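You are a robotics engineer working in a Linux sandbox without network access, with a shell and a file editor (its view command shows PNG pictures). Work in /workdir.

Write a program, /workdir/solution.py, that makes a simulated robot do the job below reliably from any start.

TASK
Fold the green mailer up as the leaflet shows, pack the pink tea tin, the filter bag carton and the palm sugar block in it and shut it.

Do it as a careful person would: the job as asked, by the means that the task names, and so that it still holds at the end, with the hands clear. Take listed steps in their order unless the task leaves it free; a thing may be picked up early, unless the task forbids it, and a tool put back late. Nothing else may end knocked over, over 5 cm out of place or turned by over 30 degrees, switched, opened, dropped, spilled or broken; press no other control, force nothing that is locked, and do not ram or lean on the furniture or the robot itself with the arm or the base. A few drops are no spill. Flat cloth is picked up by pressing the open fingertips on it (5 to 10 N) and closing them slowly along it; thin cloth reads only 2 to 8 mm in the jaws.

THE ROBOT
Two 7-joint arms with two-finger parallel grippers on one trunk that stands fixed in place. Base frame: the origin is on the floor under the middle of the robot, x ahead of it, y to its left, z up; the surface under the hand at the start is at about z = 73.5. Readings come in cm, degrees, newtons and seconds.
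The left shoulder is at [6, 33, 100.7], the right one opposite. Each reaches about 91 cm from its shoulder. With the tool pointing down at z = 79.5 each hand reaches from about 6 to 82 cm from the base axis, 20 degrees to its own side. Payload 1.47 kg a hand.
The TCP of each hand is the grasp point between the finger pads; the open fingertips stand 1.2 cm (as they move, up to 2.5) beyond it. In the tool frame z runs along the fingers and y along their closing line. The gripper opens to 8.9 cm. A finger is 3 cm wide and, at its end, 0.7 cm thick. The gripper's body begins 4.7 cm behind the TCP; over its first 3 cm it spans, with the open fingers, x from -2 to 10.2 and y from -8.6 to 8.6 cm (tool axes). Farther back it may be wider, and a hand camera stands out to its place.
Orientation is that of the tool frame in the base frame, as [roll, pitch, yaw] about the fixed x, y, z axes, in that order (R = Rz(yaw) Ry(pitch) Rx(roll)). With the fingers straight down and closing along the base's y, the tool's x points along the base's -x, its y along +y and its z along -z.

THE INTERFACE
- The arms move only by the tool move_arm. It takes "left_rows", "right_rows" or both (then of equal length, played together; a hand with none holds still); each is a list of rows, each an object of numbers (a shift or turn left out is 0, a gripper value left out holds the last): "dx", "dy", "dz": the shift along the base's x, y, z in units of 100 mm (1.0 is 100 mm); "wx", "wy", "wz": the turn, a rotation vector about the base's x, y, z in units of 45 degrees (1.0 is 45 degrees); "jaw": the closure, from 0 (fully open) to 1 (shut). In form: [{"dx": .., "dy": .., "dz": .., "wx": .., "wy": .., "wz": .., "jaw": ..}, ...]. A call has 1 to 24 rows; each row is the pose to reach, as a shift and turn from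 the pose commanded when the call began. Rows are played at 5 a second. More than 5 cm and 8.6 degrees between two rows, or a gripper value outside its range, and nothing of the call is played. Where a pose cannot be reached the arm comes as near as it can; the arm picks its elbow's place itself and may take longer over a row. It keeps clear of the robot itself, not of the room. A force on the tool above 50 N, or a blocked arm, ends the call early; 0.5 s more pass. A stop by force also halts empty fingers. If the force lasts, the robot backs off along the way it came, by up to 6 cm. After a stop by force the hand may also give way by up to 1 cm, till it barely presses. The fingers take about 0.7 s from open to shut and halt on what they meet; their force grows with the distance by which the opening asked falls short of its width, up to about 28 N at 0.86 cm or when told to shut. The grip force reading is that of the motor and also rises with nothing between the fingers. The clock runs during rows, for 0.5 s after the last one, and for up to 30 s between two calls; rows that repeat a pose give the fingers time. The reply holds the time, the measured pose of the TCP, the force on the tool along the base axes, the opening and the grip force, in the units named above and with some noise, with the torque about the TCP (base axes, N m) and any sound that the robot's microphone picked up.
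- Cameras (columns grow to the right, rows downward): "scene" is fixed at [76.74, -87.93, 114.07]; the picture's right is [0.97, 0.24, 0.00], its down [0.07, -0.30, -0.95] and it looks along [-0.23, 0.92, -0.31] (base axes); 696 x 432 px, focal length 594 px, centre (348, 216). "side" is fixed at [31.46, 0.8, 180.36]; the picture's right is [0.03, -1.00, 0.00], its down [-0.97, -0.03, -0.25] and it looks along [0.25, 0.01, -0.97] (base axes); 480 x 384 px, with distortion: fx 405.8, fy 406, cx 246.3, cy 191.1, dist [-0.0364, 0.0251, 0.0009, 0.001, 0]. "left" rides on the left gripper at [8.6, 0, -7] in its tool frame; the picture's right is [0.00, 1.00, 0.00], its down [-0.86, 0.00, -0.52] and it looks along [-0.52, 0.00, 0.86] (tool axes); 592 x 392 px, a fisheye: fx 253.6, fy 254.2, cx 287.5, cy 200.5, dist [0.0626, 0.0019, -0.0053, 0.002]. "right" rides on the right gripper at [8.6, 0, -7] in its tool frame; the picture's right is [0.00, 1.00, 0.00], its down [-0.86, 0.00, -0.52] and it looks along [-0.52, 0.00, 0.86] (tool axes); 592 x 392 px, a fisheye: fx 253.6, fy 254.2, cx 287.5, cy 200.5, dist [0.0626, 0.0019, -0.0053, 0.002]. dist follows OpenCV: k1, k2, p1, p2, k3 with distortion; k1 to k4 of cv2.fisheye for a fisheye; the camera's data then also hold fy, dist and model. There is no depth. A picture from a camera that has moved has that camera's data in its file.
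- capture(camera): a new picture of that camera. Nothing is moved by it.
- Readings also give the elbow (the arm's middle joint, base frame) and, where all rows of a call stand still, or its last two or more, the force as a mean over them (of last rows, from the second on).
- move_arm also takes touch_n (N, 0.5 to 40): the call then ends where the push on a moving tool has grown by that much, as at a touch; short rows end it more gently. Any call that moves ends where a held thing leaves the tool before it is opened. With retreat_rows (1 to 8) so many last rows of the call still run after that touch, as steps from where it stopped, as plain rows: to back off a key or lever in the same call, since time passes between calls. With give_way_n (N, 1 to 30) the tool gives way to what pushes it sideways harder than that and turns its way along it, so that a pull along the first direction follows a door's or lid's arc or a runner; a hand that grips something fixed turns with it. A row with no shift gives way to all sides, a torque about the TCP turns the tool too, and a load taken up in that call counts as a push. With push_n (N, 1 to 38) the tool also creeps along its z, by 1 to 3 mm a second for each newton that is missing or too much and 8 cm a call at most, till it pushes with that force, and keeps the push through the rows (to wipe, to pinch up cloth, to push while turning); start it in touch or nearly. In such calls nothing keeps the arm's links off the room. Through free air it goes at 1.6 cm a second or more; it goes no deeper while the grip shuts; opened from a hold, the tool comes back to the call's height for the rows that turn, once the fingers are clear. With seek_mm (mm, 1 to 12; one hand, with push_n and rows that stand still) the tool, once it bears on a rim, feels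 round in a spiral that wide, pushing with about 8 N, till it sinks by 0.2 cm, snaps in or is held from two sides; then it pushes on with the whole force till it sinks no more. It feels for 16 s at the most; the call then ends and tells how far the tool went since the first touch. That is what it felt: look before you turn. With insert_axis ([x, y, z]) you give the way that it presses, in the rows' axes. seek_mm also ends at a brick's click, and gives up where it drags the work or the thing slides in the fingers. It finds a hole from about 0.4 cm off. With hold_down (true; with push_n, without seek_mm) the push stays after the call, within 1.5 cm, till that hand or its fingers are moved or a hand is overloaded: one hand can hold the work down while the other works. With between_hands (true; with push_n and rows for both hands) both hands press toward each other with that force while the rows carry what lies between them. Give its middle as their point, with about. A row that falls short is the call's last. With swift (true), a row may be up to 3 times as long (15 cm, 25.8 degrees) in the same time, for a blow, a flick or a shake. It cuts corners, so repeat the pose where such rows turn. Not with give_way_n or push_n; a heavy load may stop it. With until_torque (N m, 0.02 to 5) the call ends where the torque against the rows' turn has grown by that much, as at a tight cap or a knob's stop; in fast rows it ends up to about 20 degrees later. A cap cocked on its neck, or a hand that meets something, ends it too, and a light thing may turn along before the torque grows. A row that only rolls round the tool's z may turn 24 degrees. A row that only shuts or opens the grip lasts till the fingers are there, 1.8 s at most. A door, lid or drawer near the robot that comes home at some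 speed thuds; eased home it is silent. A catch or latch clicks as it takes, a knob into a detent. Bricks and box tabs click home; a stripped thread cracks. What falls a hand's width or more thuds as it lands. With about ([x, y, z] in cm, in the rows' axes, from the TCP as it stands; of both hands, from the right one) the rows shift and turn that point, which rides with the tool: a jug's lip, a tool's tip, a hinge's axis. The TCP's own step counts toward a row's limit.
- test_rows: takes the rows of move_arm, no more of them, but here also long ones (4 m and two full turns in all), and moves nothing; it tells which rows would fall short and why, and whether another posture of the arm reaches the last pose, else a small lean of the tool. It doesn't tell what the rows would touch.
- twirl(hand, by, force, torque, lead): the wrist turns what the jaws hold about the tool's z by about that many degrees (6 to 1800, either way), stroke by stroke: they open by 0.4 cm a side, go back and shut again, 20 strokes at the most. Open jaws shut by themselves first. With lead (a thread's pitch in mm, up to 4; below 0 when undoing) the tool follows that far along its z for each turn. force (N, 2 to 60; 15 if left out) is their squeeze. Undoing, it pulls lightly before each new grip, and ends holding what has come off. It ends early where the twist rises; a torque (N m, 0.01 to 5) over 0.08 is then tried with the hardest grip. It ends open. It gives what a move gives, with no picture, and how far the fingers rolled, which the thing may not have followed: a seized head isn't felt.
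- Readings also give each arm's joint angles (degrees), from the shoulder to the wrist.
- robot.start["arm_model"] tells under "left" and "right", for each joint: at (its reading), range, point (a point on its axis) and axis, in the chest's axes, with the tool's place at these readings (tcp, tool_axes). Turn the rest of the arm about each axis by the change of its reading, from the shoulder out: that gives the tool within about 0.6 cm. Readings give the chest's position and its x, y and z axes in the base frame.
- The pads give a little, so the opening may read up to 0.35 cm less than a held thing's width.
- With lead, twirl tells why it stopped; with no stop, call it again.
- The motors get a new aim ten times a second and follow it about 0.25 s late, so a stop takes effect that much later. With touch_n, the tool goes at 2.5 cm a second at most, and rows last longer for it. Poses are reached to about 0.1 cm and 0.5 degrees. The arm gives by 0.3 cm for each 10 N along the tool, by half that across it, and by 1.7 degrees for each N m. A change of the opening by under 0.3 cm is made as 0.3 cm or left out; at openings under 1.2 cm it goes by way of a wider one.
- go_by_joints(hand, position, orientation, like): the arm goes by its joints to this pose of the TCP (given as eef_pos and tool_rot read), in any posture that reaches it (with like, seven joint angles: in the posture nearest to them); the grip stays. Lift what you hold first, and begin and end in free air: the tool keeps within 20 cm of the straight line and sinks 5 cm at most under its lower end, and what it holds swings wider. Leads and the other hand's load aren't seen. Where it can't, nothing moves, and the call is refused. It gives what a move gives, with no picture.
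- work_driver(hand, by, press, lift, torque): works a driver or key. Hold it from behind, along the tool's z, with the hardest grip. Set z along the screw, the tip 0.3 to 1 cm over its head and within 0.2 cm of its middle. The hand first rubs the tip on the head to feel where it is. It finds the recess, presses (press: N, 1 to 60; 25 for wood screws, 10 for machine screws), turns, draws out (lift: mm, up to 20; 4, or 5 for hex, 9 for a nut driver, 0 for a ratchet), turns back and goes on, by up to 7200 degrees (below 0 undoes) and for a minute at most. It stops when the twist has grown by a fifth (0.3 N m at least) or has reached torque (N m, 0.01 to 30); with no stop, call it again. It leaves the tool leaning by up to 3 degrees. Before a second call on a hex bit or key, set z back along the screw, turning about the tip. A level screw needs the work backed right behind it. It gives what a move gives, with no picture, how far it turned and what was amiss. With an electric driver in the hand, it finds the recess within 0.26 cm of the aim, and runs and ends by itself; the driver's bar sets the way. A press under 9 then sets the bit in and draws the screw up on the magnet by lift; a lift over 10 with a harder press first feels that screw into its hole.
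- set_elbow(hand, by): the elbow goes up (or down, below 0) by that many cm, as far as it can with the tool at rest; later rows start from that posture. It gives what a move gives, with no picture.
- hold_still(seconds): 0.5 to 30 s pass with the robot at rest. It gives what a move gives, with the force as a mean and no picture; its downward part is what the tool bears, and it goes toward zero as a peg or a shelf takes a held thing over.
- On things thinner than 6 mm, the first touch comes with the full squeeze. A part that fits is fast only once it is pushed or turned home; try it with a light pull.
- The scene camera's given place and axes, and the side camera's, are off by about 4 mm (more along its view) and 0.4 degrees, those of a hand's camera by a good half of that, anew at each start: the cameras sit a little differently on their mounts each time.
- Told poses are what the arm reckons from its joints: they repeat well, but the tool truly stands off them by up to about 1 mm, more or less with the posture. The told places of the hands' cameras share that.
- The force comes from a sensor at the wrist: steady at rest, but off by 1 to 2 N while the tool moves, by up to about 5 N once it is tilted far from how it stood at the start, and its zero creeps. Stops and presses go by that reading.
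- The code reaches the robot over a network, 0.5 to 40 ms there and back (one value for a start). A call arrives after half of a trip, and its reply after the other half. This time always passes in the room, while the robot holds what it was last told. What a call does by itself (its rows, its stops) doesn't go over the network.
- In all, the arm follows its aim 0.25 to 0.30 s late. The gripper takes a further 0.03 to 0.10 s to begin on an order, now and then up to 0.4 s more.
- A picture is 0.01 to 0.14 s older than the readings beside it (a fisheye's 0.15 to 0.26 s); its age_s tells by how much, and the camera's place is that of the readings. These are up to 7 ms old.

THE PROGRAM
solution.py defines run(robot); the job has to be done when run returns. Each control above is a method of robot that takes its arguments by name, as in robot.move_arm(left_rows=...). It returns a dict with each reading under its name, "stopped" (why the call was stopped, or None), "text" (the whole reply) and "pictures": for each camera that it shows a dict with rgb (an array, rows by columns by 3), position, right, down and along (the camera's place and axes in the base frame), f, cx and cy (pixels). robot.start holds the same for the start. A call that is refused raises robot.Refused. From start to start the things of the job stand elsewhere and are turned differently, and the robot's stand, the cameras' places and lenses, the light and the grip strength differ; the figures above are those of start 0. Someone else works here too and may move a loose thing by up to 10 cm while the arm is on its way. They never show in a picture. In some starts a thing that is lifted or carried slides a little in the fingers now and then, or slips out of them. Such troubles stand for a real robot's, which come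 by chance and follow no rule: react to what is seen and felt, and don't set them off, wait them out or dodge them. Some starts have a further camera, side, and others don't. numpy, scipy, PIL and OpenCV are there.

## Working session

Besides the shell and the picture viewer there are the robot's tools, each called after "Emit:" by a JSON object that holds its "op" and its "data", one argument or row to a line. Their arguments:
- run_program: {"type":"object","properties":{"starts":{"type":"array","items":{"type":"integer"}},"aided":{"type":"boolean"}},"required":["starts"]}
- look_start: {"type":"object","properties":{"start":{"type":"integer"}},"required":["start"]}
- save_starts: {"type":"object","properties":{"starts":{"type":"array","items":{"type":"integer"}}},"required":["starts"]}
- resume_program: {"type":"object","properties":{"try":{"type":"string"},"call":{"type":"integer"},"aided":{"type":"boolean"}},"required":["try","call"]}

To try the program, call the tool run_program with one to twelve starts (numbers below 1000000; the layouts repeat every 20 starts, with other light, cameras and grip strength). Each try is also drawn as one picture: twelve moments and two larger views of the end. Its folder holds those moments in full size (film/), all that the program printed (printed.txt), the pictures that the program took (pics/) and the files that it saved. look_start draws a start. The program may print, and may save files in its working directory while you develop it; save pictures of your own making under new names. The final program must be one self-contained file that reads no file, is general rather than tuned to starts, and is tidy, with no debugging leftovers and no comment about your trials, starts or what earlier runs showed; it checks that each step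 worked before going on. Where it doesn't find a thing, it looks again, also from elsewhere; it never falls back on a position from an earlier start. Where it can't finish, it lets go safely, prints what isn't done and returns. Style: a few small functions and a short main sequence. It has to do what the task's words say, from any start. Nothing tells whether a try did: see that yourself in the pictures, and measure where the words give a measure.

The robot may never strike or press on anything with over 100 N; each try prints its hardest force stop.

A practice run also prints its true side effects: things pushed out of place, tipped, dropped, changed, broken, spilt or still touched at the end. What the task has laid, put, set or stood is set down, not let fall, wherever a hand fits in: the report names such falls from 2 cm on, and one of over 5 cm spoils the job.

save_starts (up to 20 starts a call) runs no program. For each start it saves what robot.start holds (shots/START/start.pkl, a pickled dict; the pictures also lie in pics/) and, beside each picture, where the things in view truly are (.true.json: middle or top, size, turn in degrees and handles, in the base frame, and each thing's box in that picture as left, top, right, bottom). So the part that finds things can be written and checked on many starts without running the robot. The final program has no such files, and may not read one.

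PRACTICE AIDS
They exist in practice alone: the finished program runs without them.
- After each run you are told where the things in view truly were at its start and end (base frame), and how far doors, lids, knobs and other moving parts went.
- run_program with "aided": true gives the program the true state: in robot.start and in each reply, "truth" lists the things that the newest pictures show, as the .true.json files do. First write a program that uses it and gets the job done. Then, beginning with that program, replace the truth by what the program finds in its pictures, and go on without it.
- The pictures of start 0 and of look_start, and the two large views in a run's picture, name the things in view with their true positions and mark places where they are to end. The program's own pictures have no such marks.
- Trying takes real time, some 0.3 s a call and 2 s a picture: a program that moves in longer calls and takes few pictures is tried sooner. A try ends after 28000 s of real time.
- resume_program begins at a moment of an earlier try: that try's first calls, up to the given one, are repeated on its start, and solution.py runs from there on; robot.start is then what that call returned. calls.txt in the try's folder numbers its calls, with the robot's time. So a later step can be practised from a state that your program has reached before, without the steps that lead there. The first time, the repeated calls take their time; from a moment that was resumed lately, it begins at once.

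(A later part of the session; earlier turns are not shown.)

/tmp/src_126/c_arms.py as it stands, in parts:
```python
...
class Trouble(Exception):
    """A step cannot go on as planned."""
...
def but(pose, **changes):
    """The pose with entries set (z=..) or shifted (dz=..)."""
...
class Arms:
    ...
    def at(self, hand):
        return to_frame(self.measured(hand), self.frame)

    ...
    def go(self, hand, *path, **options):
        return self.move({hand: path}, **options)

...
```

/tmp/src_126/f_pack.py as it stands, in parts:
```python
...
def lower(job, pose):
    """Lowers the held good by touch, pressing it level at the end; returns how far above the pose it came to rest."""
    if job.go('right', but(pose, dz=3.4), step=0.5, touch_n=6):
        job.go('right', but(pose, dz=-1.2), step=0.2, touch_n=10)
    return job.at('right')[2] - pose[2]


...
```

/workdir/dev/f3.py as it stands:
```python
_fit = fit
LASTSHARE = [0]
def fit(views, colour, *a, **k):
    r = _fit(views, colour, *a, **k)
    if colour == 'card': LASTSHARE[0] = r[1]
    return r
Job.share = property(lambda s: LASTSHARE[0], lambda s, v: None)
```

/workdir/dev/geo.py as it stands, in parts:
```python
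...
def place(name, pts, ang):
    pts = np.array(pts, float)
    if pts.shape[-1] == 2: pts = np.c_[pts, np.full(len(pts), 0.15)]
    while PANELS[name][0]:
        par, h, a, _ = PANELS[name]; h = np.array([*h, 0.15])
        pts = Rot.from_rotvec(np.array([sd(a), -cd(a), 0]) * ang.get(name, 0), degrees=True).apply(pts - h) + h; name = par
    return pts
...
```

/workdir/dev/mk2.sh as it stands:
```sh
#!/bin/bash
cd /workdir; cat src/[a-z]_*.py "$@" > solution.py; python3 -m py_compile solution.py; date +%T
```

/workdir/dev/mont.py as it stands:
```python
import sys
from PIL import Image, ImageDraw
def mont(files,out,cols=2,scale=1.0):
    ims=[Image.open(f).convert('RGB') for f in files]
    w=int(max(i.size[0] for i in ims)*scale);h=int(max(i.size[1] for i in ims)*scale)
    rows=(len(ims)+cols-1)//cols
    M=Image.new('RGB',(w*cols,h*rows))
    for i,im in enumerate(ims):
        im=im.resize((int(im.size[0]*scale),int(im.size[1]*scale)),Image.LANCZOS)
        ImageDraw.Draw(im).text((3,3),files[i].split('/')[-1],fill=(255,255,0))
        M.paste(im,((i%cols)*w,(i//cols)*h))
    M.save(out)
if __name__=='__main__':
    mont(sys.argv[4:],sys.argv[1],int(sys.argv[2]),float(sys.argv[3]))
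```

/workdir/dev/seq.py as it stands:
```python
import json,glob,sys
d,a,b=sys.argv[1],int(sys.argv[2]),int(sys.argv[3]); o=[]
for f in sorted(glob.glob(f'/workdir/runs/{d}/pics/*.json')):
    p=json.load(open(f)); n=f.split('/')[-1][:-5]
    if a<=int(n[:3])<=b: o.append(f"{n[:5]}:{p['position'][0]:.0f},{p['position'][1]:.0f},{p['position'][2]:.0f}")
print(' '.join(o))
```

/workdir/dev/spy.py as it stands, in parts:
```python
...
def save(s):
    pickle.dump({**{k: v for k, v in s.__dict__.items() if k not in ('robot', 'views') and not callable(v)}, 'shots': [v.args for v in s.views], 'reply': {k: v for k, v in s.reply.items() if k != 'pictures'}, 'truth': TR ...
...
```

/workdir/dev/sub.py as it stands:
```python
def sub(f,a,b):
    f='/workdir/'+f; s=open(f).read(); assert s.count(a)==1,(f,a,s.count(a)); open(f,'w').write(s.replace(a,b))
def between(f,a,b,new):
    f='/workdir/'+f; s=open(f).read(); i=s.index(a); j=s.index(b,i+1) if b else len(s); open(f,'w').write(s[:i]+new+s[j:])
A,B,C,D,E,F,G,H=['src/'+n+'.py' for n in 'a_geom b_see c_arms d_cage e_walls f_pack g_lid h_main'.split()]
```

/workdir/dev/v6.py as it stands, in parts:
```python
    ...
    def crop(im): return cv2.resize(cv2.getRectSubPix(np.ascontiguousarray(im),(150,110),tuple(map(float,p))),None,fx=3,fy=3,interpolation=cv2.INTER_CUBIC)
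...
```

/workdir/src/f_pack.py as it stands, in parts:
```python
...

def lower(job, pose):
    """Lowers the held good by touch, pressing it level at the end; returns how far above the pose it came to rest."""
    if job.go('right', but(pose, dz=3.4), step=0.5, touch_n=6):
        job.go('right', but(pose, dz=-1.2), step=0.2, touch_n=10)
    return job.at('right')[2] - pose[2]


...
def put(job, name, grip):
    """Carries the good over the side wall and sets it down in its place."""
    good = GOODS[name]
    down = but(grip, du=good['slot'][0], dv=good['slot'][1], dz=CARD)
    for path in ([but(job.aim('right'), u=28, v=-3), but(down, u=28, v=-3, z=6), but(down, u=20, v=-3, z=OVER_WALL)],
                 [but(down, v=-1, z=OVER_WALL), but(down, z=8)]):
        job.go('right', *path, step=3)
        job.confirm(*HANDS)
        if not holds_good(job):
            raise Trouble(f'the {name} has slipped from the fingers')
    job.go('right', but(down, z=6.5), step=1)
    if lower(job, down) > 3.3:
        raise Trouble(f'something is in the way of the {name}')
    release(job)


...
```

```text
truly, at the start (base frame, cm): green mailer middle [56.0, 22.9, 73.6], turned -58.0 degrees; pink tea tin middle [58.8, -12.5, 75.4], turned 141.0 degrees; green mailer inside top [56.4, 23.1, 73.8], turned -58.0 degrees; filter bag carton middle [52.7, -19.2, 75.3], turned 132.0 degrees; palm sugar block middle [46.7, -25.8, 75.3], turned 140.0 degrees; green mailer front wall middle [48.4, 18.1, 73.6], turned to 0.0 degrees (shut 90.0, open 0.0); green mailer left front ear middle [42.3, 28.1, 73.6], turned to -0.0 degrees (shut 90.0, open 0.0); green mailer left outer wall middle [49.4, 33.5, 73.6], turned to -0.0 degrees (shut 90.0, open 0.0); green mailer right front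 ear middle [54.6, 8.3, 73.6], turned to -0.0 degrees (shut 90.0, open 0.0); order board middle [52.7, -19.2, 73.9], turned 137.0 degrees; green mailer left wall top middle [47.6, 36.5, 73.6], turned to 0.0 degrees (shut 90.0, open 0.0); green mailer right outer wall middle [62.6, 12.3, 73.6], turned to -0.0 degrees (shut 90.0, open 0.0); green mailer left inner wall middle [45.8, 39.4, 73.6], turned to 0.0 degrees (shut 90.0, open 0.0); green mailer back wall middle [63.7, 27.7, 73.6], turned to -0.0 degrees (shut 90.0, open 0.0); green mailer left back ear middle [57.5, 37.5, 73.6], turned to 0.0 degrees (shut 90.0, open 0.0); green mailer right wall top middle [64.4, 9.3, 73.6], turned to 0.0 degrees (shut 90.0, open 0.0)
truly, at the end (base frame, cm): green mailer middle [48.9, 17.8, 73.6], turned -91.0 degrees; pink tea tin middle [51.7, 21.2, 74.8], turned -90.0 degrees; green mailer inside top [49.3, 17.8, 73.8], turned -91.0 degrees; filter bag carton middle [46.7, 21.3, 74.7], turned -90.0 degrees; palm sugar block middle [47.4, 14.6, 74.7], turned -179.0 degrees; green mailer right wall top middle [48.8, 8.7, 80.0], turned to 86.8 degrees (shut 90.0, open 0.0); green mailer left wall top middle [49.1, 26.8, 79.9], turned to 92.3 degrees (shut 90.0, open 0.0); green mailer right lid wing middle [48.9, 9.5, 77.4], turned to 89.0 degrees (shut 90.0, open 0.0); green mailer left lid wing middle [49.1, 26.0, 77.4], turned to 89.0 degrees (shut 90.0, open 0.0); green mailer right outer wall middle [48.8, 8.4, 76.8], turned to 89.6 degrees (shut 90.0, open 0.0); green mailer right front ear middle [45.5, 8.8, 76.7], turned to 89.5 degrees (shut 90.0, open 0.0); green mailer right inner wall middle [48.8, 9.1, 76.9], turned to 92.6 degrees (shut 90.0, open 0.0); green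 mailer left outer wall middle [49.1, 27.1, 76.8], turned to 89.6 degrees (shut 90.0, open 0.0); green mailer left front ear middle [45.8, 26.8, 76.7], turned to 89.5 degrees (shut 90.0, open 0.0); green mailer left inner wall middle [49.0, 26.4, 76.8], turned to 87.0 degrees (shut 90.0, open 0.0); green mailer lid middle [49.0, 17.8, 79.8], turned to 91.0 degrees (shut 90.0, open 0.0)
truly, parts that move: green mailer front wall turns from 90 (shut) to 0 (open) degrees: 0 at the start, 0 to 155.1 on the way, 89.5 at the end; green mailer left front ear turns from 90 (shut) to 0 (open) degrees: -0 at the start, -58.7 to 149.9 on the way, 89.5 at the end; green mailer left outer wall turns from 90 (shut) to 0 (open) degrees: -0 at the start, -0.4 to 90.4 on the way, 89.6 at the end; green mailer right front ear turns from 90 (shut) to 0 (open) degrees: -0 at the start, -58.7 to 147.6 on the way, 89.5 at the end; green mailer left wall top turns from 90 (shut) to 0 (open) degrees: 0 at the start, -0.6 to 98.3 on the way, 92.3 at the end; green mailer right outer wall turns from 90 (shut) to 0 (open) degrees: -0 at the start, -0 to 90.4 on the way, 89.6 at the end; green mailer left inner wall turns from 90 (shut) to 0 (open) degrees: 0 at the start, 0 to 109.9 on the way, 87 at the end; green mailer back wall turns from 90 (shut) to 0 (open) degrees: -0 at the start, -0 to 154.2 on the way, 90.9 at the end
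The mailer is folded, packed and shut.

start 259: the program ran to its end; ended at 928 s after 578 calls; force stops 0; side effects: none; picture: runs/127_start259/film.png
truly, at the start (base frame, cm): green mailer middle [41.4, 22.1, 73.6], turned -40.0 degrees; pink tea tin middle [62.0, -19.5, 75.4], turned -13.0 degrees; green mailer inside top [41.7, 22.4, 73.8], turned -40.0 degrees; filter bag carton middle [64.7, -10.9, 75.3], turned -22.0 degrees; palm sugar block middle [67.3, -2.3, 75.3], turned -14.0 degrees; order board middle [64.7, -10.9, 73.9], turned -17.0 degrees; green mailer right front ear middle [44.6, 7.8, 73.6], turned to -0.0 degrees (shut 90.0, open 0.0); green mailer right inner wall middle [56.3, 9.6, 73.6], turned to 0.0 degrees (shut 90.0, open 0.0); green mailer back wall middle [47.2, 29.1, 73.6], turned to -0.0 degrees (shut 90.0, open 0.0); green mailer front wall middle [35.6, 15.2, 73.6], turned to 0.0 degrees (shut 90.0, open 0.0); green mailer left outer wall middle [31.8, 30.1, 73.6], turned to -0.0 degrees (shut 90.0, open 0.0); green mailer right wall top middle [53.7, 11.8, 73.6], turned to 0.0 degrees (shut 90.0, open 0.0); green mailer left back ear middle [38.2, 36.4, 73.6], turned to 0.0 degrees (shut 90.0, open 0.0); green mailer left front ear middle [26.8, 22.7, 73.6], turned to -0.0 degrees (shut 90.0, open 0.0); green mailer left wall top middle [29.2, 32.3, 73.6], turned to -0.0 degrees (shut 90.0, open 0.0); green mailer right outer wall middle [51.0, 14.1, 73.6], turned to -0.0 degrees (shut 90.0, open 0.0)
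truly, at the end (base frame, cm): green mailer middle [48.5, 16.4, 73.6], turned -92.0 degrees; pink tea tin middle [51.7, 20.1, 74.8], turned 89.0 degrees; green mailer inside top [48.9, 16.4, 73.8], turned -92.0 degrees; filter bag carton middle [46.8, 20.8, 74.7], turned 89.0 degrees; palm sugar block middle [47.2, 13.5, 74.7], turned 179.0 degrees; green mailer right wall top middle [48.3, 7.4, 80.0], turned to 89.8 degrees (shut 90.0, open 0.0); green mailer left wall top middle [48.8, 25.4, 79.9], turned to 92.9 degrees (shut 90.0, open 0.0); green mailer right lid wing middle [48.4, 8.1, 77.4], turned to 89.0 degrees (shut 90.0, open 0.0); green mailer left lid wing middle [48.8, 24.6, 77.4], turned to 89.5 degrees (shut 90.0, open 0.0); green mailer right outer wall middle [48.3, 7.0, 76.8], turned to 89.6 degrees (shut 90.0, open 0.0); green mailer right front ear middle [45.0, 7.5, 76.7], turned to 89.5 degrees (shut 90.0, open 0.0); green mailer right inner wall middle [48.3, 7.7, 76.9], turned to 89.6 degrees (shut 90.0, open 0.0); green mailer left outer wall middle [48.8, 25.7, 76.8], turned to 89.6 degrees (shut 90.0, open 0.0); green mailer left front ear middle [45.5, 25.5, 76.7], turned to 89.5 degrees (shut 90.0, open 0.0); green mailer left inner wall middle [48.8, 25.0, 76.8], turned to 86.4 degrees (shut 90.0, open 0.0); green mailer lid middle [48.6, 16.4, 79.8], turned to 90.7 degrees (shut 90.0, open 0.0)
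truly, parts that move: green mailer right front ear turns from 90 (shut) to 0 (open) degrees: -0 at the start, -58.1 to 150.8 on the way, 89.5 at the end; green mailer right inner wall turns from 90 (shut) to 0 (open) degrees: 0 at the start, 0 to 109.9 on the way, 89.6 at the end; green mailer back wall turns from 90 (shut) to 0 (open) degrees: -0 at the start, -0 to 154.8 on the way, 91.1 at the end; green mailer front wall turns from 90 (shut) to 0 (open) degrees: 0 at the start, 0 to 154.9 on the way, 89.3 at the end; green mailer left outer wall turns from 90 (shut) to 0 (open) degrees: -0 at the start, -0.9 to 90.4 on the way, 89.6 at the end; green mailer right wall top turns from 90 (shut) to 0 (open) degrees: 0 at the start, 0 to 97.9 on the way, 89.8 at the end; green mailer left back ear turns from 90 (shut) to 0 (open) degrees: 0 at the start, -54.1 to 156.2 on the way, 89.5 at the end; green mailer left front ear turns from 90 (shut) to 0 (open) degrees: -0 at the start, -58.1 to 152.2 on the way, 89.5 at the end
pack: the filter bag carton is not seen in the mailer
The mailer is folded, packed and shut.
```

```bash
cd /workdir; python3 dev/seq.py 127_start259 270 480 | fold -w 220
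```

```text
276_l:46,45,102 277_r:42,13,110 284_l:46,45,102 285_r:42,13,110 289_l:46,44,110 290_r:42,13,111 294_r:65,-17,111 297_r:66,-8,98 299_r:68,-4,88 306_l:46,45,102 307_r:37,-3,94 309_l:46,45,102 310_r:37,18,90 318_l:46,45,102
 319_r:42,14,109 322_l:46,45,102 323_r:40,16,109 325_l:46,45,102 326_r:42,13,109 329_l:46,45,102 330_r:44,10,109 334_l:50,43,120 335_r:50,-29,120 339_l:41,12,92 340_r:50,-29,120 347_l:46,56,111 348_r:36,18,110 351_r:48,2
,110 353_r:53,-3,110 356_r:57,-9,110 358_r:61,-14,110 360_r:65,-20,110 366_l:50,43,120 367_r:50,-29,120 370_l:50,43,120 371_r:50,-29,120 374_l:41,23,92 375_r:50,-29,120 383_l:46,44,111 384_r:42,13,110 387_r:65,-17,110 38
9_r:46,-25,110 391_r:57,-3,110 393_r:69,-27,110 395_r:38,1,110 397_l:46,45,102 398_r:42,13,109 401_l:46,45,102 402_r:40,16,109 405_l:46,45,102 406_r:42,14,109 413_l:46,45,102 414_r:42,14,110 421_l:46,45,102 422_r:42,13,1
10 430_l:46,45,102 431_r:42,13,110 438_l:46,45,102 439_r:42,13,110 447_l:46,43,110 448_r:42,13,111 452_r:65,-17,111 455_r:71,-3,96 457_r:75,-5,88 464_l:47,45,102 465_r:37,-3,94 467_l:47,45,102 468_r:38,14,91 476_l:47,45,
102 477_r:42,13,110
```

View /workdir/runs/127_start259/film.png

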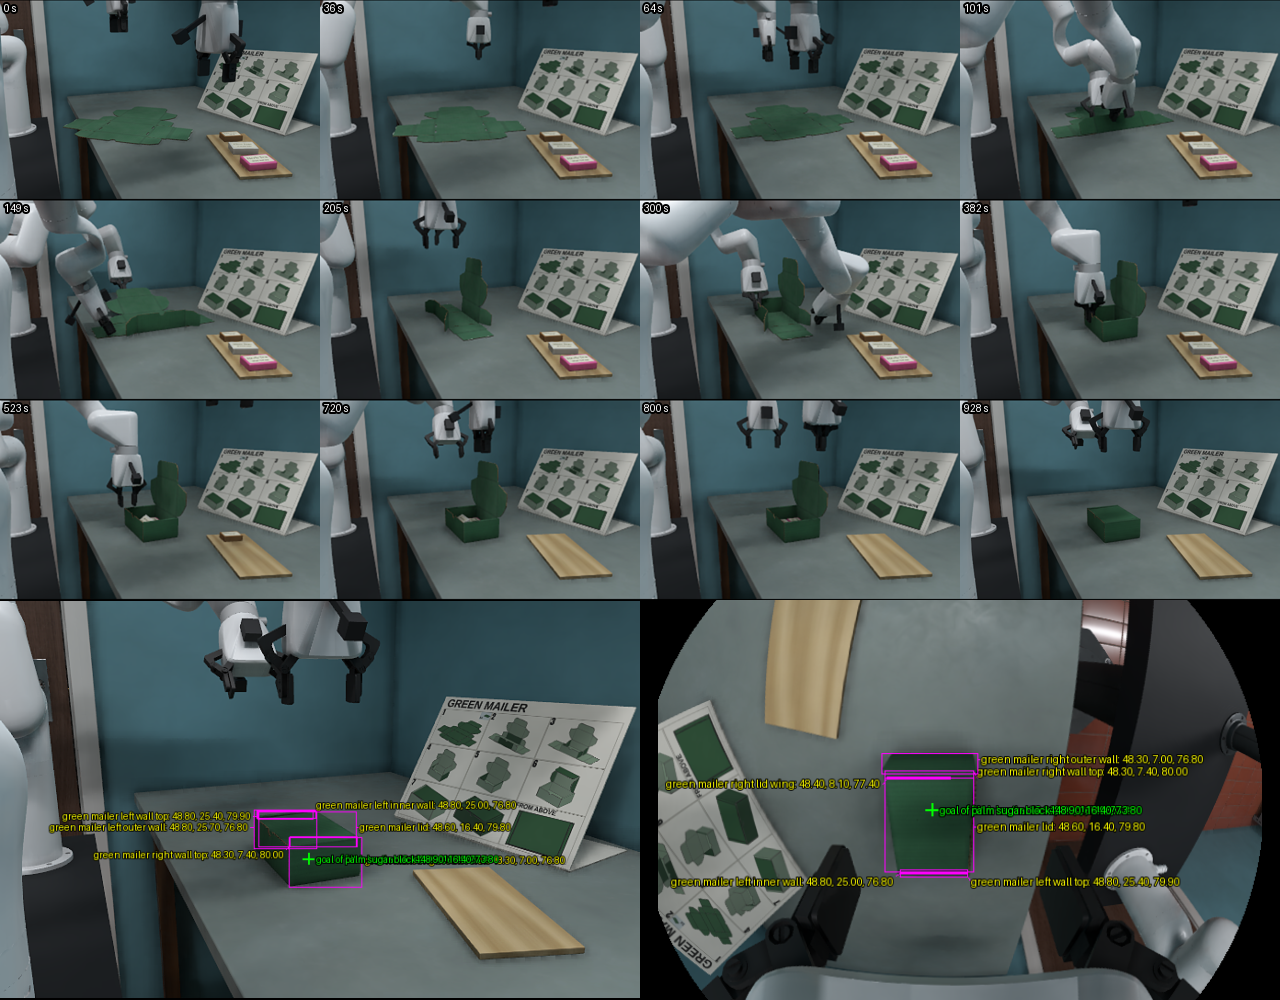

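```bash
cd /workdir; P=runs/127_start259/pics; cat > /tmp/crop.py <<'E'
import sys
from PIL import Image, ImageDraw
run=sys.argv[1]; ns=sys.argv[2:]
ims=[]
for n in ns:
    im=Image.open(f'/workdir/runs/{run}/pics/{n}.png').convert('RGB').crop((160,70,420,330)).resize((390,390),Image.LANCZOS)
    ImageDraw.Draw(im).text((3,3),n,fill=(255,255,0)); ims.append(im)
c=5; M=Image.new('RGB',(390*c,390*((len(ims)+c-1)//c)))
for i,im in enumerate(ims): M.paste(im,(390*(i%c),390*(i//c)))
M.save('/tmp/m.png')
E
python3 /tmp/crop.py 127_start259 290_right 307_right 310_right 309_left 319_right 318_left 323_right 326_right 384_right 398_right 402_right 406_right 414_right 439_right 477_right; grep -n "" runs/127_start259/calls.txt | sed -n '262,285p' | cut -d: -f2 | tr '\n' ';'
```

```text
262 481.8 s move_arm;263 483.2 s move_arm;264 488.5 s move_arm;265 489.3 s move_arm;266 489.3 s capture;267 489.3 s capture;268 492.4 s move_arm;269 492.4 s capture;270 492.4 s capture;271 493.7 s move_arm;272 495.4 s move_arm;273 498.7 s move_arm;274 500.1 s move_arm;275 502.0 s move_arm;276 503.2 s go_by_joints;277 503.2 s capture;278 503.2 s capture;279 504.5 s move_arm;280 505.3 s go_by_joints;281 505.3 s capture;282 505.3 s capture;283 506.5 s go_by_joints;284 506.5 s capture;285 506.6 s capture;
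```

View /tmp/m.png

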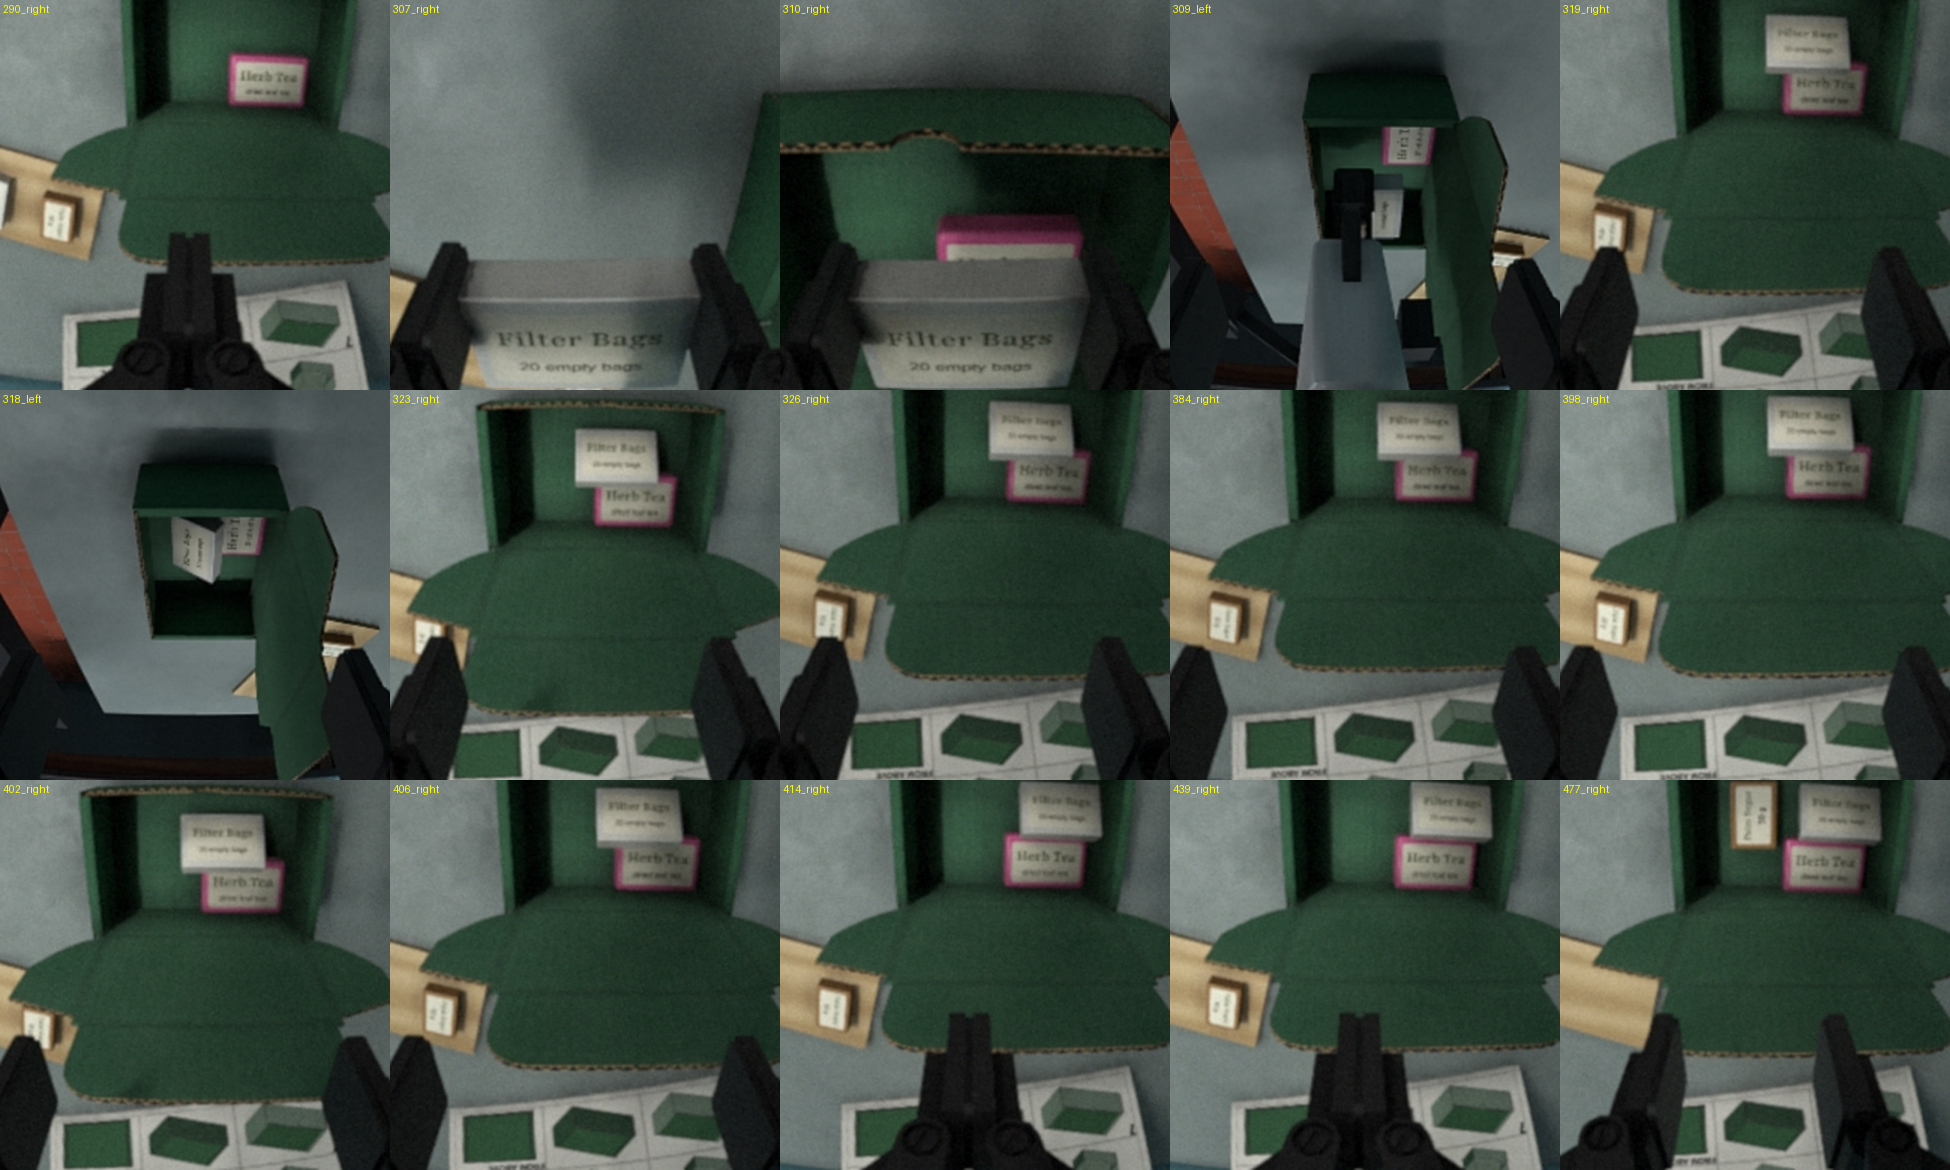

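```bash
cd /workdir; python3 dev/seq.py 127_start251 225 400 | tr ' ' '\n' | grep -n -B6 -A1 "_l:50,43,12" | cut -d- -f2- | tr '\n' ' '; echo; python3 dev/seq.py 122_start230 225 420 | tr ' ' '\n' | grep -B6 -A1 "_l:50,43,12" | tr '\n' ' '; echo; python3 dev/seq.py 127_start257 280 350; cat runs/12[45]_start*/log.txt | grep -o "^#[0-9]* [0-9]*s [a-z_]* .* q[0-9.]*" | awk '{print $3, $NF}' | sed 's/ q/ /' | sort -k1,1 -k2,2n | awk '{n[$1]++; if(n[$1]<=5) s[$1]=s[$1]" "$2} END{for(k in s) print k,n[k],s[k]}'
```

```text
240_l:50,43,121 241_r:50,-29,121 
284_l:47,43,102 285_r:43,13,110 293_l:47,43,102 294_r:43,13,110 298_l:47,41,110 299_r:43,12,111 302_r:62,-32,111 306_r:65,-27,98 308_r:69,-29,88 318_l:50,43,120 319_r:50,-29,121 322_l:47,41,110 323_r:43,12,111 327_r:62,-32,111 330_r:59,-25,98 332_r:64,-26,90 340_l:47,43,102 341_r:36,-5,94 349_l:58,34,120 350_r:58,-37,121
overview 51  0.92 0.93 0.93 0.93 0.93
close_side 20  0.75 0.78 0.78 0.78 0.79
shut 20  0.79 0.80 0.84 0.84 0.84
check_fold 70  0.52 0.60 0.60 0.61 0.64
look_in_box 108  0.80 0.80 0.81 0.81 0.82
confirm 191  0.04 0.06 0.06 0.07 0.07
steady 50  0.71 0.73 0.73 0.74 0.74
stand_by 132  0.69 0.81 0.82 0.83 0.83
```

```bash
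cd /workdir; python3 dev/seq.py 127_start251 205 275 | fold -w 220; python3 dev/seq.py 122_start230 190 460 | tr ' ' '\n' | grep -B5 "_l:[45][0-9],4[0-9],12" | tr '\n' ' '
```

```text
208_l:45,40,82 209_r:48,1,90 229_l:50,42,121 230_r:50,-29,121 233_l:44,19,92 234_r:50,-29,121 240_l:50,42,120 241_r:50,-29,121 244_l:50,42,120 245_r:50,-29,121 249_l:44,19,92 250_r:50,-29,121 258_l:48,41,111 259_r:44,11,
111 262_r:57,-23,111 265_r:57,-23,98 267_r:56,-19,88 274_l:49,42,102 275_r:39,-5,94
206_r:44,4,111 208_l:42,47,82 209_r:44,4,111 219_l:42,47,82 220_r:46,8,90 240_l:50,43,121 241_r:50,-29,121 244_l:41,25,92 245_r:50,-29,121 251_l:50,42,120 252_r:50,-29,121 255_l:50,42,120 
```

```bash
cd /workdir; P=runs/127_start251/pics; Q=runs/122_start230/pics; python3 dev/mont.py /tmp/m.png 3 0.8 $P/229_left.png $P/233_left.png $P/234_right.png $Q/240_left.png $Q/244_left.png $Q/245_right.png; sed -n '200,222p' runs/127_start251/calls.txt | tr '\n' ';'
```

```text
200 393.8 s go_by_joints;201 394.8 s go_by_joints;202 394.8 s capture;203 394.8 s capture;204 396.4 s go_by_joints;205 397.3 s go_by_joints;206 397.3 s capture;207 397.4 s capture;208 401.9 s go_by_joints;209 403.7 s move_arm;210 403.7 s capture;211 403.7 s capture;212 405.8 s move_arm;213 410.5 s move_arm;214 413.3 s move_arm;215 415.1 s move_arm;216 419.0 s go_by_joints;217 424.5 s go_by_joints;218 424.5 s capture;219 424.6 s capture;220 426.2 s move_arm;221 431.8 s go_by_joints;222 431.8 s capture;
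```

View /tmp/m.png

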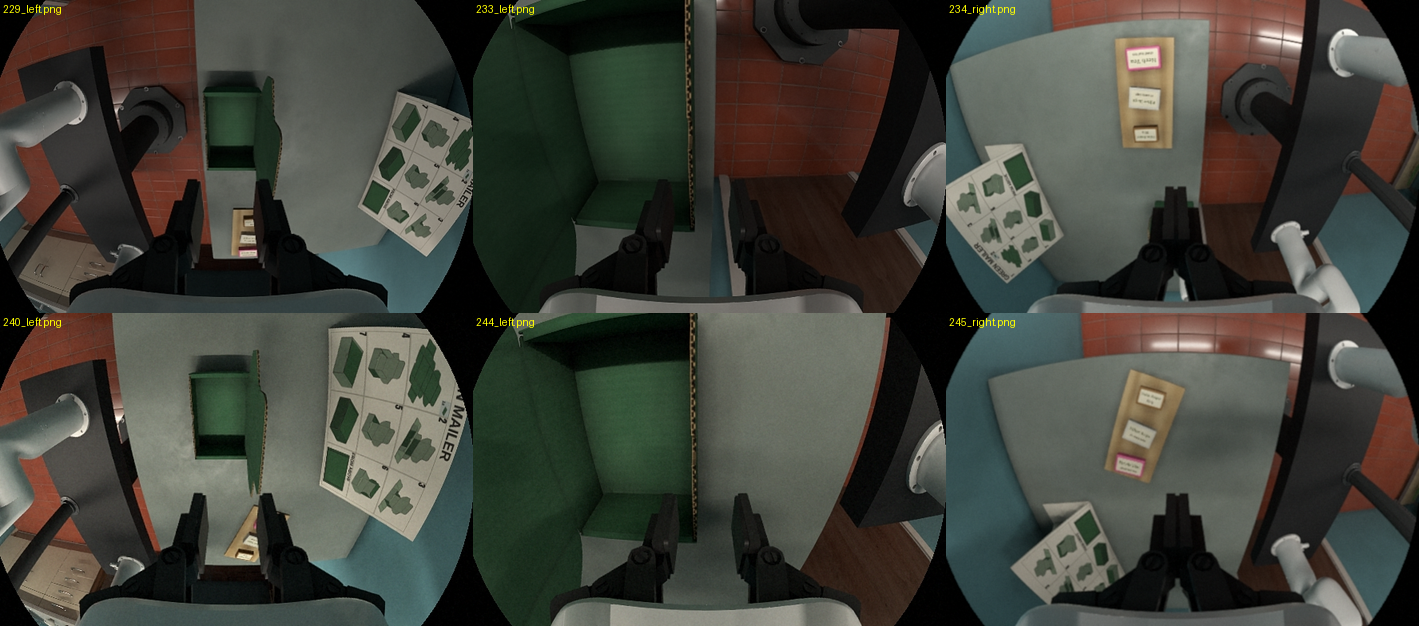

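```bash
cd /workdir; python3 - <<'E'
exec(open('dev/sub.py').read())
sub(F,'''def lower(job, pose):
    """Lowers the held good by touch, pressing it level at the end; returns how far above the pose it came to rest."""
    if job.go('right', but(pose, dz=3.4), step=0.5, touch_n=6):
        job.go('right', but(pose, dz=-1.2), step=0.2, touch_n=10)
''','''def lower(job, pose, swerve=0):
    """Lowers the held good by touch, swerving along v, and presses it level; returns how far above the pose it came to rest."""
    if job.go('right', but(pose, dz=3.4), step=0.5, touch_n=6):
        job.go('right', but(pose, dv=swerve, dz=2.9), but(pose, dv=swerve, dz=-1.1), step=0.2, touch_n=10)
''')
sub(F,'''    """Carries the good over the side wall and sets it down in its place."""''','''    """Carries the good over the side wall, lowers it clear of its neighbour's rim and sets it in its place."""''')
sub(F,'''    if lower(job, down) > 3.3:
        raise Trouble(f'something is in the way of the {name}')
''','''    if lower(job, down, swerve=-0.6) > 3.3:
        raise Trouble(f'something is in the way of the {name}')
    rest = but(job.at('right'), v=down[1])
    job.go('right', but(job.at('right'), dz=0.3), but(rest, dz=0.3), rest, step=0.3)
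''')
E
dev/mk2.sh dev/spy.py dev/f2.py dev/f3.py
```

```text
04:24:56
```

Emit:
{"op": "run_program", "data": {
  "starts": [259,257,247,206],
  "aided": true
}}

```text
start 259: the program ran to its end; ended at 779 s after 471 calls; force stops 0; side effects: none; picture: runs/128_start259/film.png
truly, at the start (base frame, cm): green mailer middle [41.4, 22.1, 73.6], turned -40.0 degrees; pink tea tin middle [62.0, -19.5, 75.4], turned -13.0 degrees; green mailer inside top [41.7, 22.4, 73.8], turned -40.0 degrees; filter bag carton middle [64.7, -10.9, 75.3], turned -22.0 degrees; palm sugar block middle [67.3, -2.3, 75.3], turned -14.0 degrees; order board middle [64.7, -10.9, 73.9], turned -17.0 degrees; green mailer right front ear middle [44.6, 7.8, 73.6], turned to -0.0 degrees (shut 90.0, open 0.0); green mailer right inner wall middle [56.3, 9.6, 73.6], turned to 0.0 degrees (shut 90.0, open 0.0); green mailer back wall middle [47.2, 29.1, 73.6], turned to -0.0 degrees (shut 90.0, open 0.0); green mailer front wall middle [35.6, 15.2, 73.6], turned to 0.0 degrees (shut 90.0, open 0.0); green mailer left outer wall middle [31.8, 30.1, 73.6], turned to -0.0 degrees (shut 90.0, open 0.0); green mailer right wall top middle [53.7, 11.8, 73.6], turned to 0.0 degrees (shut 90.0, open 0.0); green mailer left back ear middle [38.2, 36.4, 73.6], turned to 0.0 degrees (shut 90.0, open 0.0); green mailer left front ear middle [26.8, 22.7, 73.6], turned to -0.0 degrees (shut 90.0, open 0.0); green mailer left wall top middle [29.2, 32.3, 73.6], turned to -0.0 degrees (shut 90.0, open 0.0); green mailer right outer wall middle [51.0, 14.1, 73.6], turned to -0.0 degrees (shut 90.0, open 0.0)
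truly, at the end (base frame, cm): green mailer middle [49.2, 17.3, 73.6], turned -90.0 degrees; pink tea tin middle [52.2, 20.8, 74.8], turned 90.0 degrees; green mailer inside top [49.6, 17.3, 73.8], turned -90.0 degrees; filter bag carton middle [46.8, 20.8, 74.7], turned 90.0 degrees; palm sugar block middle [47.6, 14.0, 74.7], turned 180.0 degrees; green mailer right wall top middle [49.1, 8.2, 80.0], turned to 89.3 degrees (shut 90.0, open 0.0); green mailer left wall top middle [49.3, 26.3, 79.9], turned to 92.9 degrees (shut 90.0, open 0.0); green mailer right lid wing middle [49.2, 9.0, 77.4], turned to 89.0 degrees (shut 90.0, open 0.0); green mailer left lid wing middle [49.3, 25.5, 77.4], turned to 89.4 degrees (shut 90.0, open 0.0); green mailer right front ear middle [45.8, 8.3, 76.7], turned to 89.5 degrees (shut 90.0, open 0.0); green mailer right outer wall middle [49.1, 7.9, 76.8], turned to 89.6 degrees (shut 90.0, open 0.0); green mailer right inner wall middle [49.1, 8.6, 76.9], turned to 90.0 degrees (shut 90.0, open 0.0); green mailer left outer wall middle [49.3, 26.6, 76.8], turned to 89.6 degrees (shut 90.0, open 0.0); green mailer left front ear middle [46.0, 26.3, 76.7], turned to 89.5 degrees (shut 90.0, open 0.0); green mailer left inner wall middle [49.3, 25.9, 76.8], turned to 86.4 degrees (shut 90.0, open 0.0); green mailer lid middle [49.2, 17.3, 79.7], turned to 91.1 degrees (shut 90.0, open 0.0)
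truly, parts that move: green mailer right front ear turns from 90 (shut) to 0 (open) degrees: -0 at the start, -48.2 to 151 on the way, 89.5 at the end; green mailer right inner wall turns from 90 (shut) to 0 (open) degrees: 0 at the start, 0 to 109.6 on the way, 90 at the end; green mailer back wall turns from 90 (shut) to 0 (open) degrees: -0 at the start, -0 to 154.9 on the way, 91.2 at the end; green mailer front wall turns from 90 (shut) to 0 (open) degrees: 0 at the start, 0 to 152 on the way, 89.2 at the end; green mailer left outer wall turns from 90 (shut) to 0 (open) degrees: -0 at the start, -0.6 to 90.4 on the way, 89.6 at the end; green mailer right wall top turns from 90 (shut) to 0 (open) degrees: 0 at the start, 0 to 97.9 on the way, 89.3 at the end; green mailer left back ear turns from 90 (shut) to 0 (open) degrees: 0 at the start, -54.4 to 155.4 on the way, 89.5 at the end; green mailer left front ear turns from 90 (shut) to 0 (open) degrees: -0 at the start, -48.2 to 152.8 on the way, 89.5 at the end

start 257: the program ran to its end; ended at 810 s after 496 calls; force stops 0; side effects: none; picture: runs/128_start257/film.png
truly, at the start (base frame, cm): green mailer middle [57.2, 8.1, 73.6], turned -132.0 degrees; pink tea tin middle [52.8, -23.7, 75.4], turned -101.0 degrees; green mailer inside top [57.5, 7.8, 73.8], turned -132.0 degrees; filter bag carton middle [61.5, -26.1, 75.3], turned -110.0 degrees; palm sugar block middle [70.2, -28.4, 75.3], turned -102.0 degrees; green mailer front wall middle [50.5, 14.2, 73.6], turned to 0.0 degrees (shut 90.0, open 0.0); green mailer right front ear middle [42.8, 5.5, 73.6], turned to -0.0 degrees (shut 90.0, open 0.0); order board middle [61.5, -26.1, 73.9], turned -105.0 degrees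; green mailer right outer wall middle [48.8, -1.2, 73.6], turned to -0.0 degrees (shut 90.0, open 0.0); green mailer left front ear middle [58.4, 22.7, 73.6], turned to -0.0 degrees (shut 90.0, open 0.0); green mailer right wall top middle [46.5, -3.7, 73.6], turned to 0.0 degrees (shut 90.0, open 0.0); green mailer right inner wall middle [44.2, -6.3, 73.6], turned to 0.0 degrees (shut 90.0, open 0.0); green mailer left outer wall middle [65.6, 17.4, 73.6], turned to -0.0 degrees (shut 90.0, open 0.0); green mailer back wall middle [63.9, 2.0, 73.6], turned to -0.0 degrees (shut 90.0, open 0.0); green mailer right back ear middle [56.0, -6.5, 73.6], turned to 0.0 degrees (shut 90.0, open 0.0); green mailer right lid wing middle [63.5, -11.8, 73.6], turned to 0.0 degrees (shut 90.0, open 0.0)
truly, at the end (base frame, cm): green mailer middle [49.2, 15.5, 73.6], turned -96.0 degrees; pink tea tin middle [52.6, 19.0, 74.8], turned 86.0 degrees; green mailer inside top [49.6, 15.4, 73.8], turned -96.0 degrees; filter bag carton middle [47.3, 19.3, 74.7], turned 85.0 degrees; palm sugar block middle [47.4, 12.5, 74.7], turned -6.0 degrees; green mailer right wall top middle [48.3, 6.5, 80.0], turned to 87.1 degrees (shut 90.0, open 0.0); green mailer left wall top middle [50.1, 24.4, 79.9], turned to 92.2 degrees (shut 90.0, open 0.0); green mailer right lid wing middle [48.5, 7.3, 77.4], turned to 89.0 degrees (shut 90.0, open 0.0); green mailer left lid wing middle [50.1, 23.7, 77.4], turned to 89.0 degrees (shut 90.0, open 0.0); green mailer right front ear middle [45.1, 6.8, 76.7], turned to 89.5 degrees (shut 90.0, open 0.0); green mailer right outer wall middle [48.3, 6.2, 76.8], turned to 89.6 degrees (shut 90.0, open 0.0); green mailer left outer wall middle [50.1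, 24.8, 76.8], turned to 89.6 degrees (shut 90.0, open 0.0); green mailer right inner wall middle [48.4, 6.9, 76.9], turned to 92.3 degrees (shut 90.0, open 0.0); green mailer left front ear middle [46.8, 24.8, 76.7], turned to 89.5 degrees (shut 90.0, open 0.0); green mailer left inner wall middle [50.1, 24.1, 76.8], turned to 87.1 degrees (shut 90.0, open 0.0); green mailer lid middle [49.3, 15.5, 79.7], turned to 90.9 degrees (shut 90.0, open 0.0)
truly, parts that move: green mailer front wall turns from 90 (shut) to 0 (open) degrees: 0 at the start, 0 to 153.3 on the way, 89.3 at the end; green mailer right front ear turns from 90 (shut) to 0 (open) degrees: -0 at the start, -52.7 to 150.4 on the way, 89.5 at the end; green mailer right outer wall turns from 90 (shut) to 0 (open) degrees: -0 at the start, -0 to 90.4 on the way, 89.6 at the end; green mailer left front ear turns from 90 (shut) to 0 (open) degrees: -0 at the start, -52.7 to 152 on the way, 89.5 at the end; green mailer right wall top turns from 90 (shut) to 0 (open) degrees: 0 at the start, 0 to 98.1 on the way, 87.1 at the end; green mailer right inner wall turns from 90 (shut) to 0 (open) degrees: 0 at the start, 0 to 110.4 on the way, 92.3 at the end; green mailer left outer wall turns from 90 (shut) to 0 (open) degrees: -0 at the start, -0.3 to 90.4 on the way, 89.6 at the end; green mailer back wall turns from 90 (shut) to 0 (open) degrees: -0 at the start, -0 to 152.2 on the way, 91.1 at the end

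start 247: the program ran to its end; ended at 727 s after 426 calls; force stops 0; side effects: none; picture: runs/128_start247/film.png
truly, at the start (base frame, cm): green mailer middle [44.1, 19.6, 73.6], turned -127.0 degrees; pink tea tin middle [43.1, -18.3, 75.4], turned -80.0 degrees; green mailer inside top [44.4, 19.4, 73.8], turned -127.0 degrees; filter bag carton middle [52.1, -17.4, 75.3], turned -89.0 degrees; palm sugar block middle [61.0, -16.5, 75.3], turned -81.0 degrees; green mailer back wall middle [51.3, 14.1, 73.6], turned to -0.0 degrees (shut 90.0, open 0.0); green mailer left outer wall middle [51.7, 29.5, 73.6], turned to -0.0 degrees (shut 90.0, open 0.0); green mailer front wall middle [36.9, 25.1, 73.6], turned to 0.0 degrees (shut 90.0, open 0.0); green mailer left back ear middle [58.2, 23.4, 73.6], turned to 0.0 degrees (shut 90.0, open 0.0); green mailer left wall top middle [53.8, 32.3, 73.6], turned to 0.0 degrees (shut 90.0, open 0.0); green mailer left front ear middle [44.1, 34.3, 73.6], turned to -0.0 degrees (shut 90.0, open 0.0); green mailer right outer wall middle [36.5, 9.7, 73.6], turned to -0.0 degrees (shut 90.0, open 0.0); green mailer right back ear middle [44.1, 5.0, 73.6], turned to 0.0 degrees (shut 90.0, open 0.0); green mailer lid middle [58.3, 8.7, 73.6], turned to -0.0 degrees (shut 90.0, open 0.0); green mailer left inner wall middle [55.9, 35.0, 73.6], turned to 0.0 degrees (shut 90.0, open 0.0); green mailer right front ear middle [29.9, 15.8, 73.6], turned to -0.0 degrees (shut 90.0, open 0.0)
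truly, at the end (base frame, cm): green mailer middle [49.1, 18.2, 73.6], turned -93.0 degrees; pink tea tin middle [52.2, 21.8, 74.8], turned 87.0 degrees; green mailer inside top [49.5, 18.2, 73.8], turned -93.0 degrees; filter bag carton middle [46.8, 22.0, 74.7], turned 87.0 degrees; palm sugar block middle [47.5, 15.2, 74.7], turned -3.0 degrees; green mailer right wall top middle [48.6, 9.2, 79.9], turned to 90.8 degrees (shut 90.0, open 0.0); green mailer left wall top middle [49.6, 27.2, 79.9], turned to 92.5 degrees (shut 90.0, open 0.0); green mailer right lid wing middle [48.7, 10.0, 77.4], turned to 89.0 degrees (shut 90.0, open 0.0); green mailer left lid wing middle [49.7, 26.4, 77.4], turned to 90.1 degrees (shut 90.0, open 0.0); green mailer right outer wall middle [48.5, 8.9, 76.8], turned to 89.6 degrees (shut 90.0, open 0.0); green mailer right front ear middle [45.3, 9.4, 76.7], turned to 89.5 degrees (shut 90.0, open 0.0); green mailer left outer wall middle [49.6, 27.6, 76.8], turned to 89.6 degrees (shut 90.0, open 0.0); green mailer left front ear middle [46.3, 27.4, 76.7], turned to 89.5 degrees (shut 90.0, open 0.0); green mailer right inner wall middle [48.6, 9.6, 76.8], turned to 88.6 degrees (shut 90.0, open 0.0); green mailer left inner wall middle [49.6, 26.9, 76.8], turned to 86.9 degrees (shut 90.0, open 0.0); green mailer lid middle [49.1, 18.2, 79.7], turned to 91.2 degrees (shut 90.0, open 0.0)
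truly, parts that move: green mailer back wall turns from 90 (shut) to 0 (open) degrees: -0 at the start, -0 to 151.9 on the way, 91.1 at the end; green mailer left outer wall turns from 90 (shut) to 0 (open) degrees: -0 at the start, -0.2 to 90.4 on the way, 89.6 at the end; green mailer front wall turns from 90 (shut) to 0 (open) degrees: 0 at the start, 0 to 151.5 on the way, 89.3 at the end; green mailer left back ear turns from 90 (shut) to 0 (open) degrees: 0 at the start, -43.4 to 155.7 on the way, 89.5 at the end; green mailer left wall top turns from 90 (shut) to 0 (open) degrees: 0 at the start, -0.7 to 97.7 on the way, 92.5 at the end; green mailer left front ear turns from 90 (shut) to 0 (open) degrees: -0 at the start, -46.1 to 149.5 on the way, 89.5 at the end; green mailer right outer wall turns from 90 (shut) to 0 (open) degrees: -0 at the start, -0 to 90.4 on the way, 89.6 at the end; green mailer right back ear turns from 90 (shut) to 0 (open) degrees: 0 at the start, -43.4 to 159.3 on the way, 89.5 at the end

start 206: the program ran to its end; ended at 722 s after 437 calls; force stops 1, the hardest at 50 N; side effects: none; picture: runs/128_start206/film.png
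truly, at the start (base frame, cm): green mailer middle [64.3, 13.6, 73.6], turned 10.0 degrees; pink tea tin middle [67.3, -7.5, 75.4], turned 124.0 degrees; green mailer inside top [64.2, 14.0, 73.8], turned 10.0 degrees; filter bag carton middle [59.5, -12.0, 75.3], turned 115.0 degrees; palm sugar block middle [51.7, -16.5, 75.3], turned 123.0 degrees; green mailer left inner wall middle [45.2, 10.2, 73.6], turned to 0.0 degrees (shut 90.0, open 0.0); order board middle [59.5, -12.0, 73.9], turned 120.0 degrees; green mailer left wall top middle [48.6, 10.8, 73.6], turned to 0.0 degrees (shut 90.0, open 0.0); green mailer left outer wall middle [52.0, 11.4, 73.6], turned to -0.0 degrees (shut 90.0, open 0.0); green mailer left back ear middle [51.3, 20.4, 73.6], turned to 0.0 degrees (shut 90.0, open 0.0); green mailer left front ear middle [54.5, 2.8, 73.6], turned to -0.0 degrees (shut 90.0, open 0.0); green mailer left lid wing middle [50.8, 29.5, 73.6], turned to 0.0 degrees (shut 90.0, open 0.0); green mailer back wall middle [62.7, 22.6, 73.6], turned to -0.0 degrees (shut 90.0, open 0.0)
truly, at the end (base frame, cm): green mailer middle [52.2, 14.9, 73.6], turned -92.0 degrees; pink tea tin middle [55.1, 18.4, 74.8], turned -91.0 degrees; green mailer inside top [52.6, 14.9, 73.8], turned -92.0 degrees; filter bag carton middle [49.8, 18.7, 74.7], turned -92.0 degrees; palm sugar block middle [50.7, 11.9, 74.7], turned 179.0 degrees; green mailer right wall top middle [51.8, 5.9, 80.0], turned to 86.8 degrees (shut 90.0, open 0.0); green mailer left wall top middle [52.5, 23.9, 79.9], turned to 92.0 degrees (shut 90.0, open 0.0); green mailer right lid wing middle [51.9, 6.7, 77.5], turned to 90.3 degrees (shut 90.0, open 0.0); green mailer left lid wing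 middle [52.5, 23.0, 77.5], turned to 91.4 degrees (shut 90.0, open 0.0); green mailer right front ear middle [48.5, 6.0, 76.7], turned to 89.5 degrees (shut 90.0, open 0.0); green mailer right outer wall middle [51.8, 5.5, 76.8], turned to 89.6 degrees (shut 90.0, open 0.0); green mailer left outer wall middle [52.5, 24.2, 76.8], turned to 89.6 degrees (shut 90.0, open 0.0); green mailer left front ear middle [49.2, 24.0, 76.7], turned to 89.5 degrees (shut 90.0, open 0.0); green mailer right inner wall middle [51.9, 6.2, 76.9], turned to 92.5 degrees (shut 90.0, open 0.0); green mailer left inner wall middle [52.5, 23.5, 76.8], turned to 87.4 degrees (shut 90.0, open 0.0); green mailer lid middle [52.2, 14.9, 79.8], turned to 90.4 degrees (shut 90.0, open 0.0)
truly, parts that move: green mailer left inner wall turns from 90 (shut) to 0 (open) degrees: 0 at the start, 0 to 109.7 on the way, 87.4 at the end; green mailer left wall top turns from 90 (shut) to 0 (open) degrees: 0 at the start, -0.6 to 98.4 on the way, 92 at the end; green mailer left outer wall turns from 90 (shut) to 0 (open) degrees: -0 at the start, -0.9 to 90.4 on the way, 89.6 at the end; green mailer left back ear turns from 90 (shut) to 0 (open) degrees: 0 at the start, -50.4 to 157.8 on the way, 89.5 at the end; green mailer left front ear turns from 90 (shut) to 0 (open) degrees: -0 at the start, -49.1 to 147.7 on the way, 89.5 at the end; green mailer left lid wing turns from 90 (shut) to 0 (open) degrees: 0 at the start, 0 to 156.6 on the way, 91.4 at the end; green mailer back wall turns from 90 (shut) to 0 (open) degrees: -0 at the start, -0 to 153.8 on the way, 91.1 at the end; green mailer tuck flap turns from 90 (shut) to 0 (open) degrees: -0 at the start, -0.1 to 115.7 on the way, 89.2 at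 the end
```

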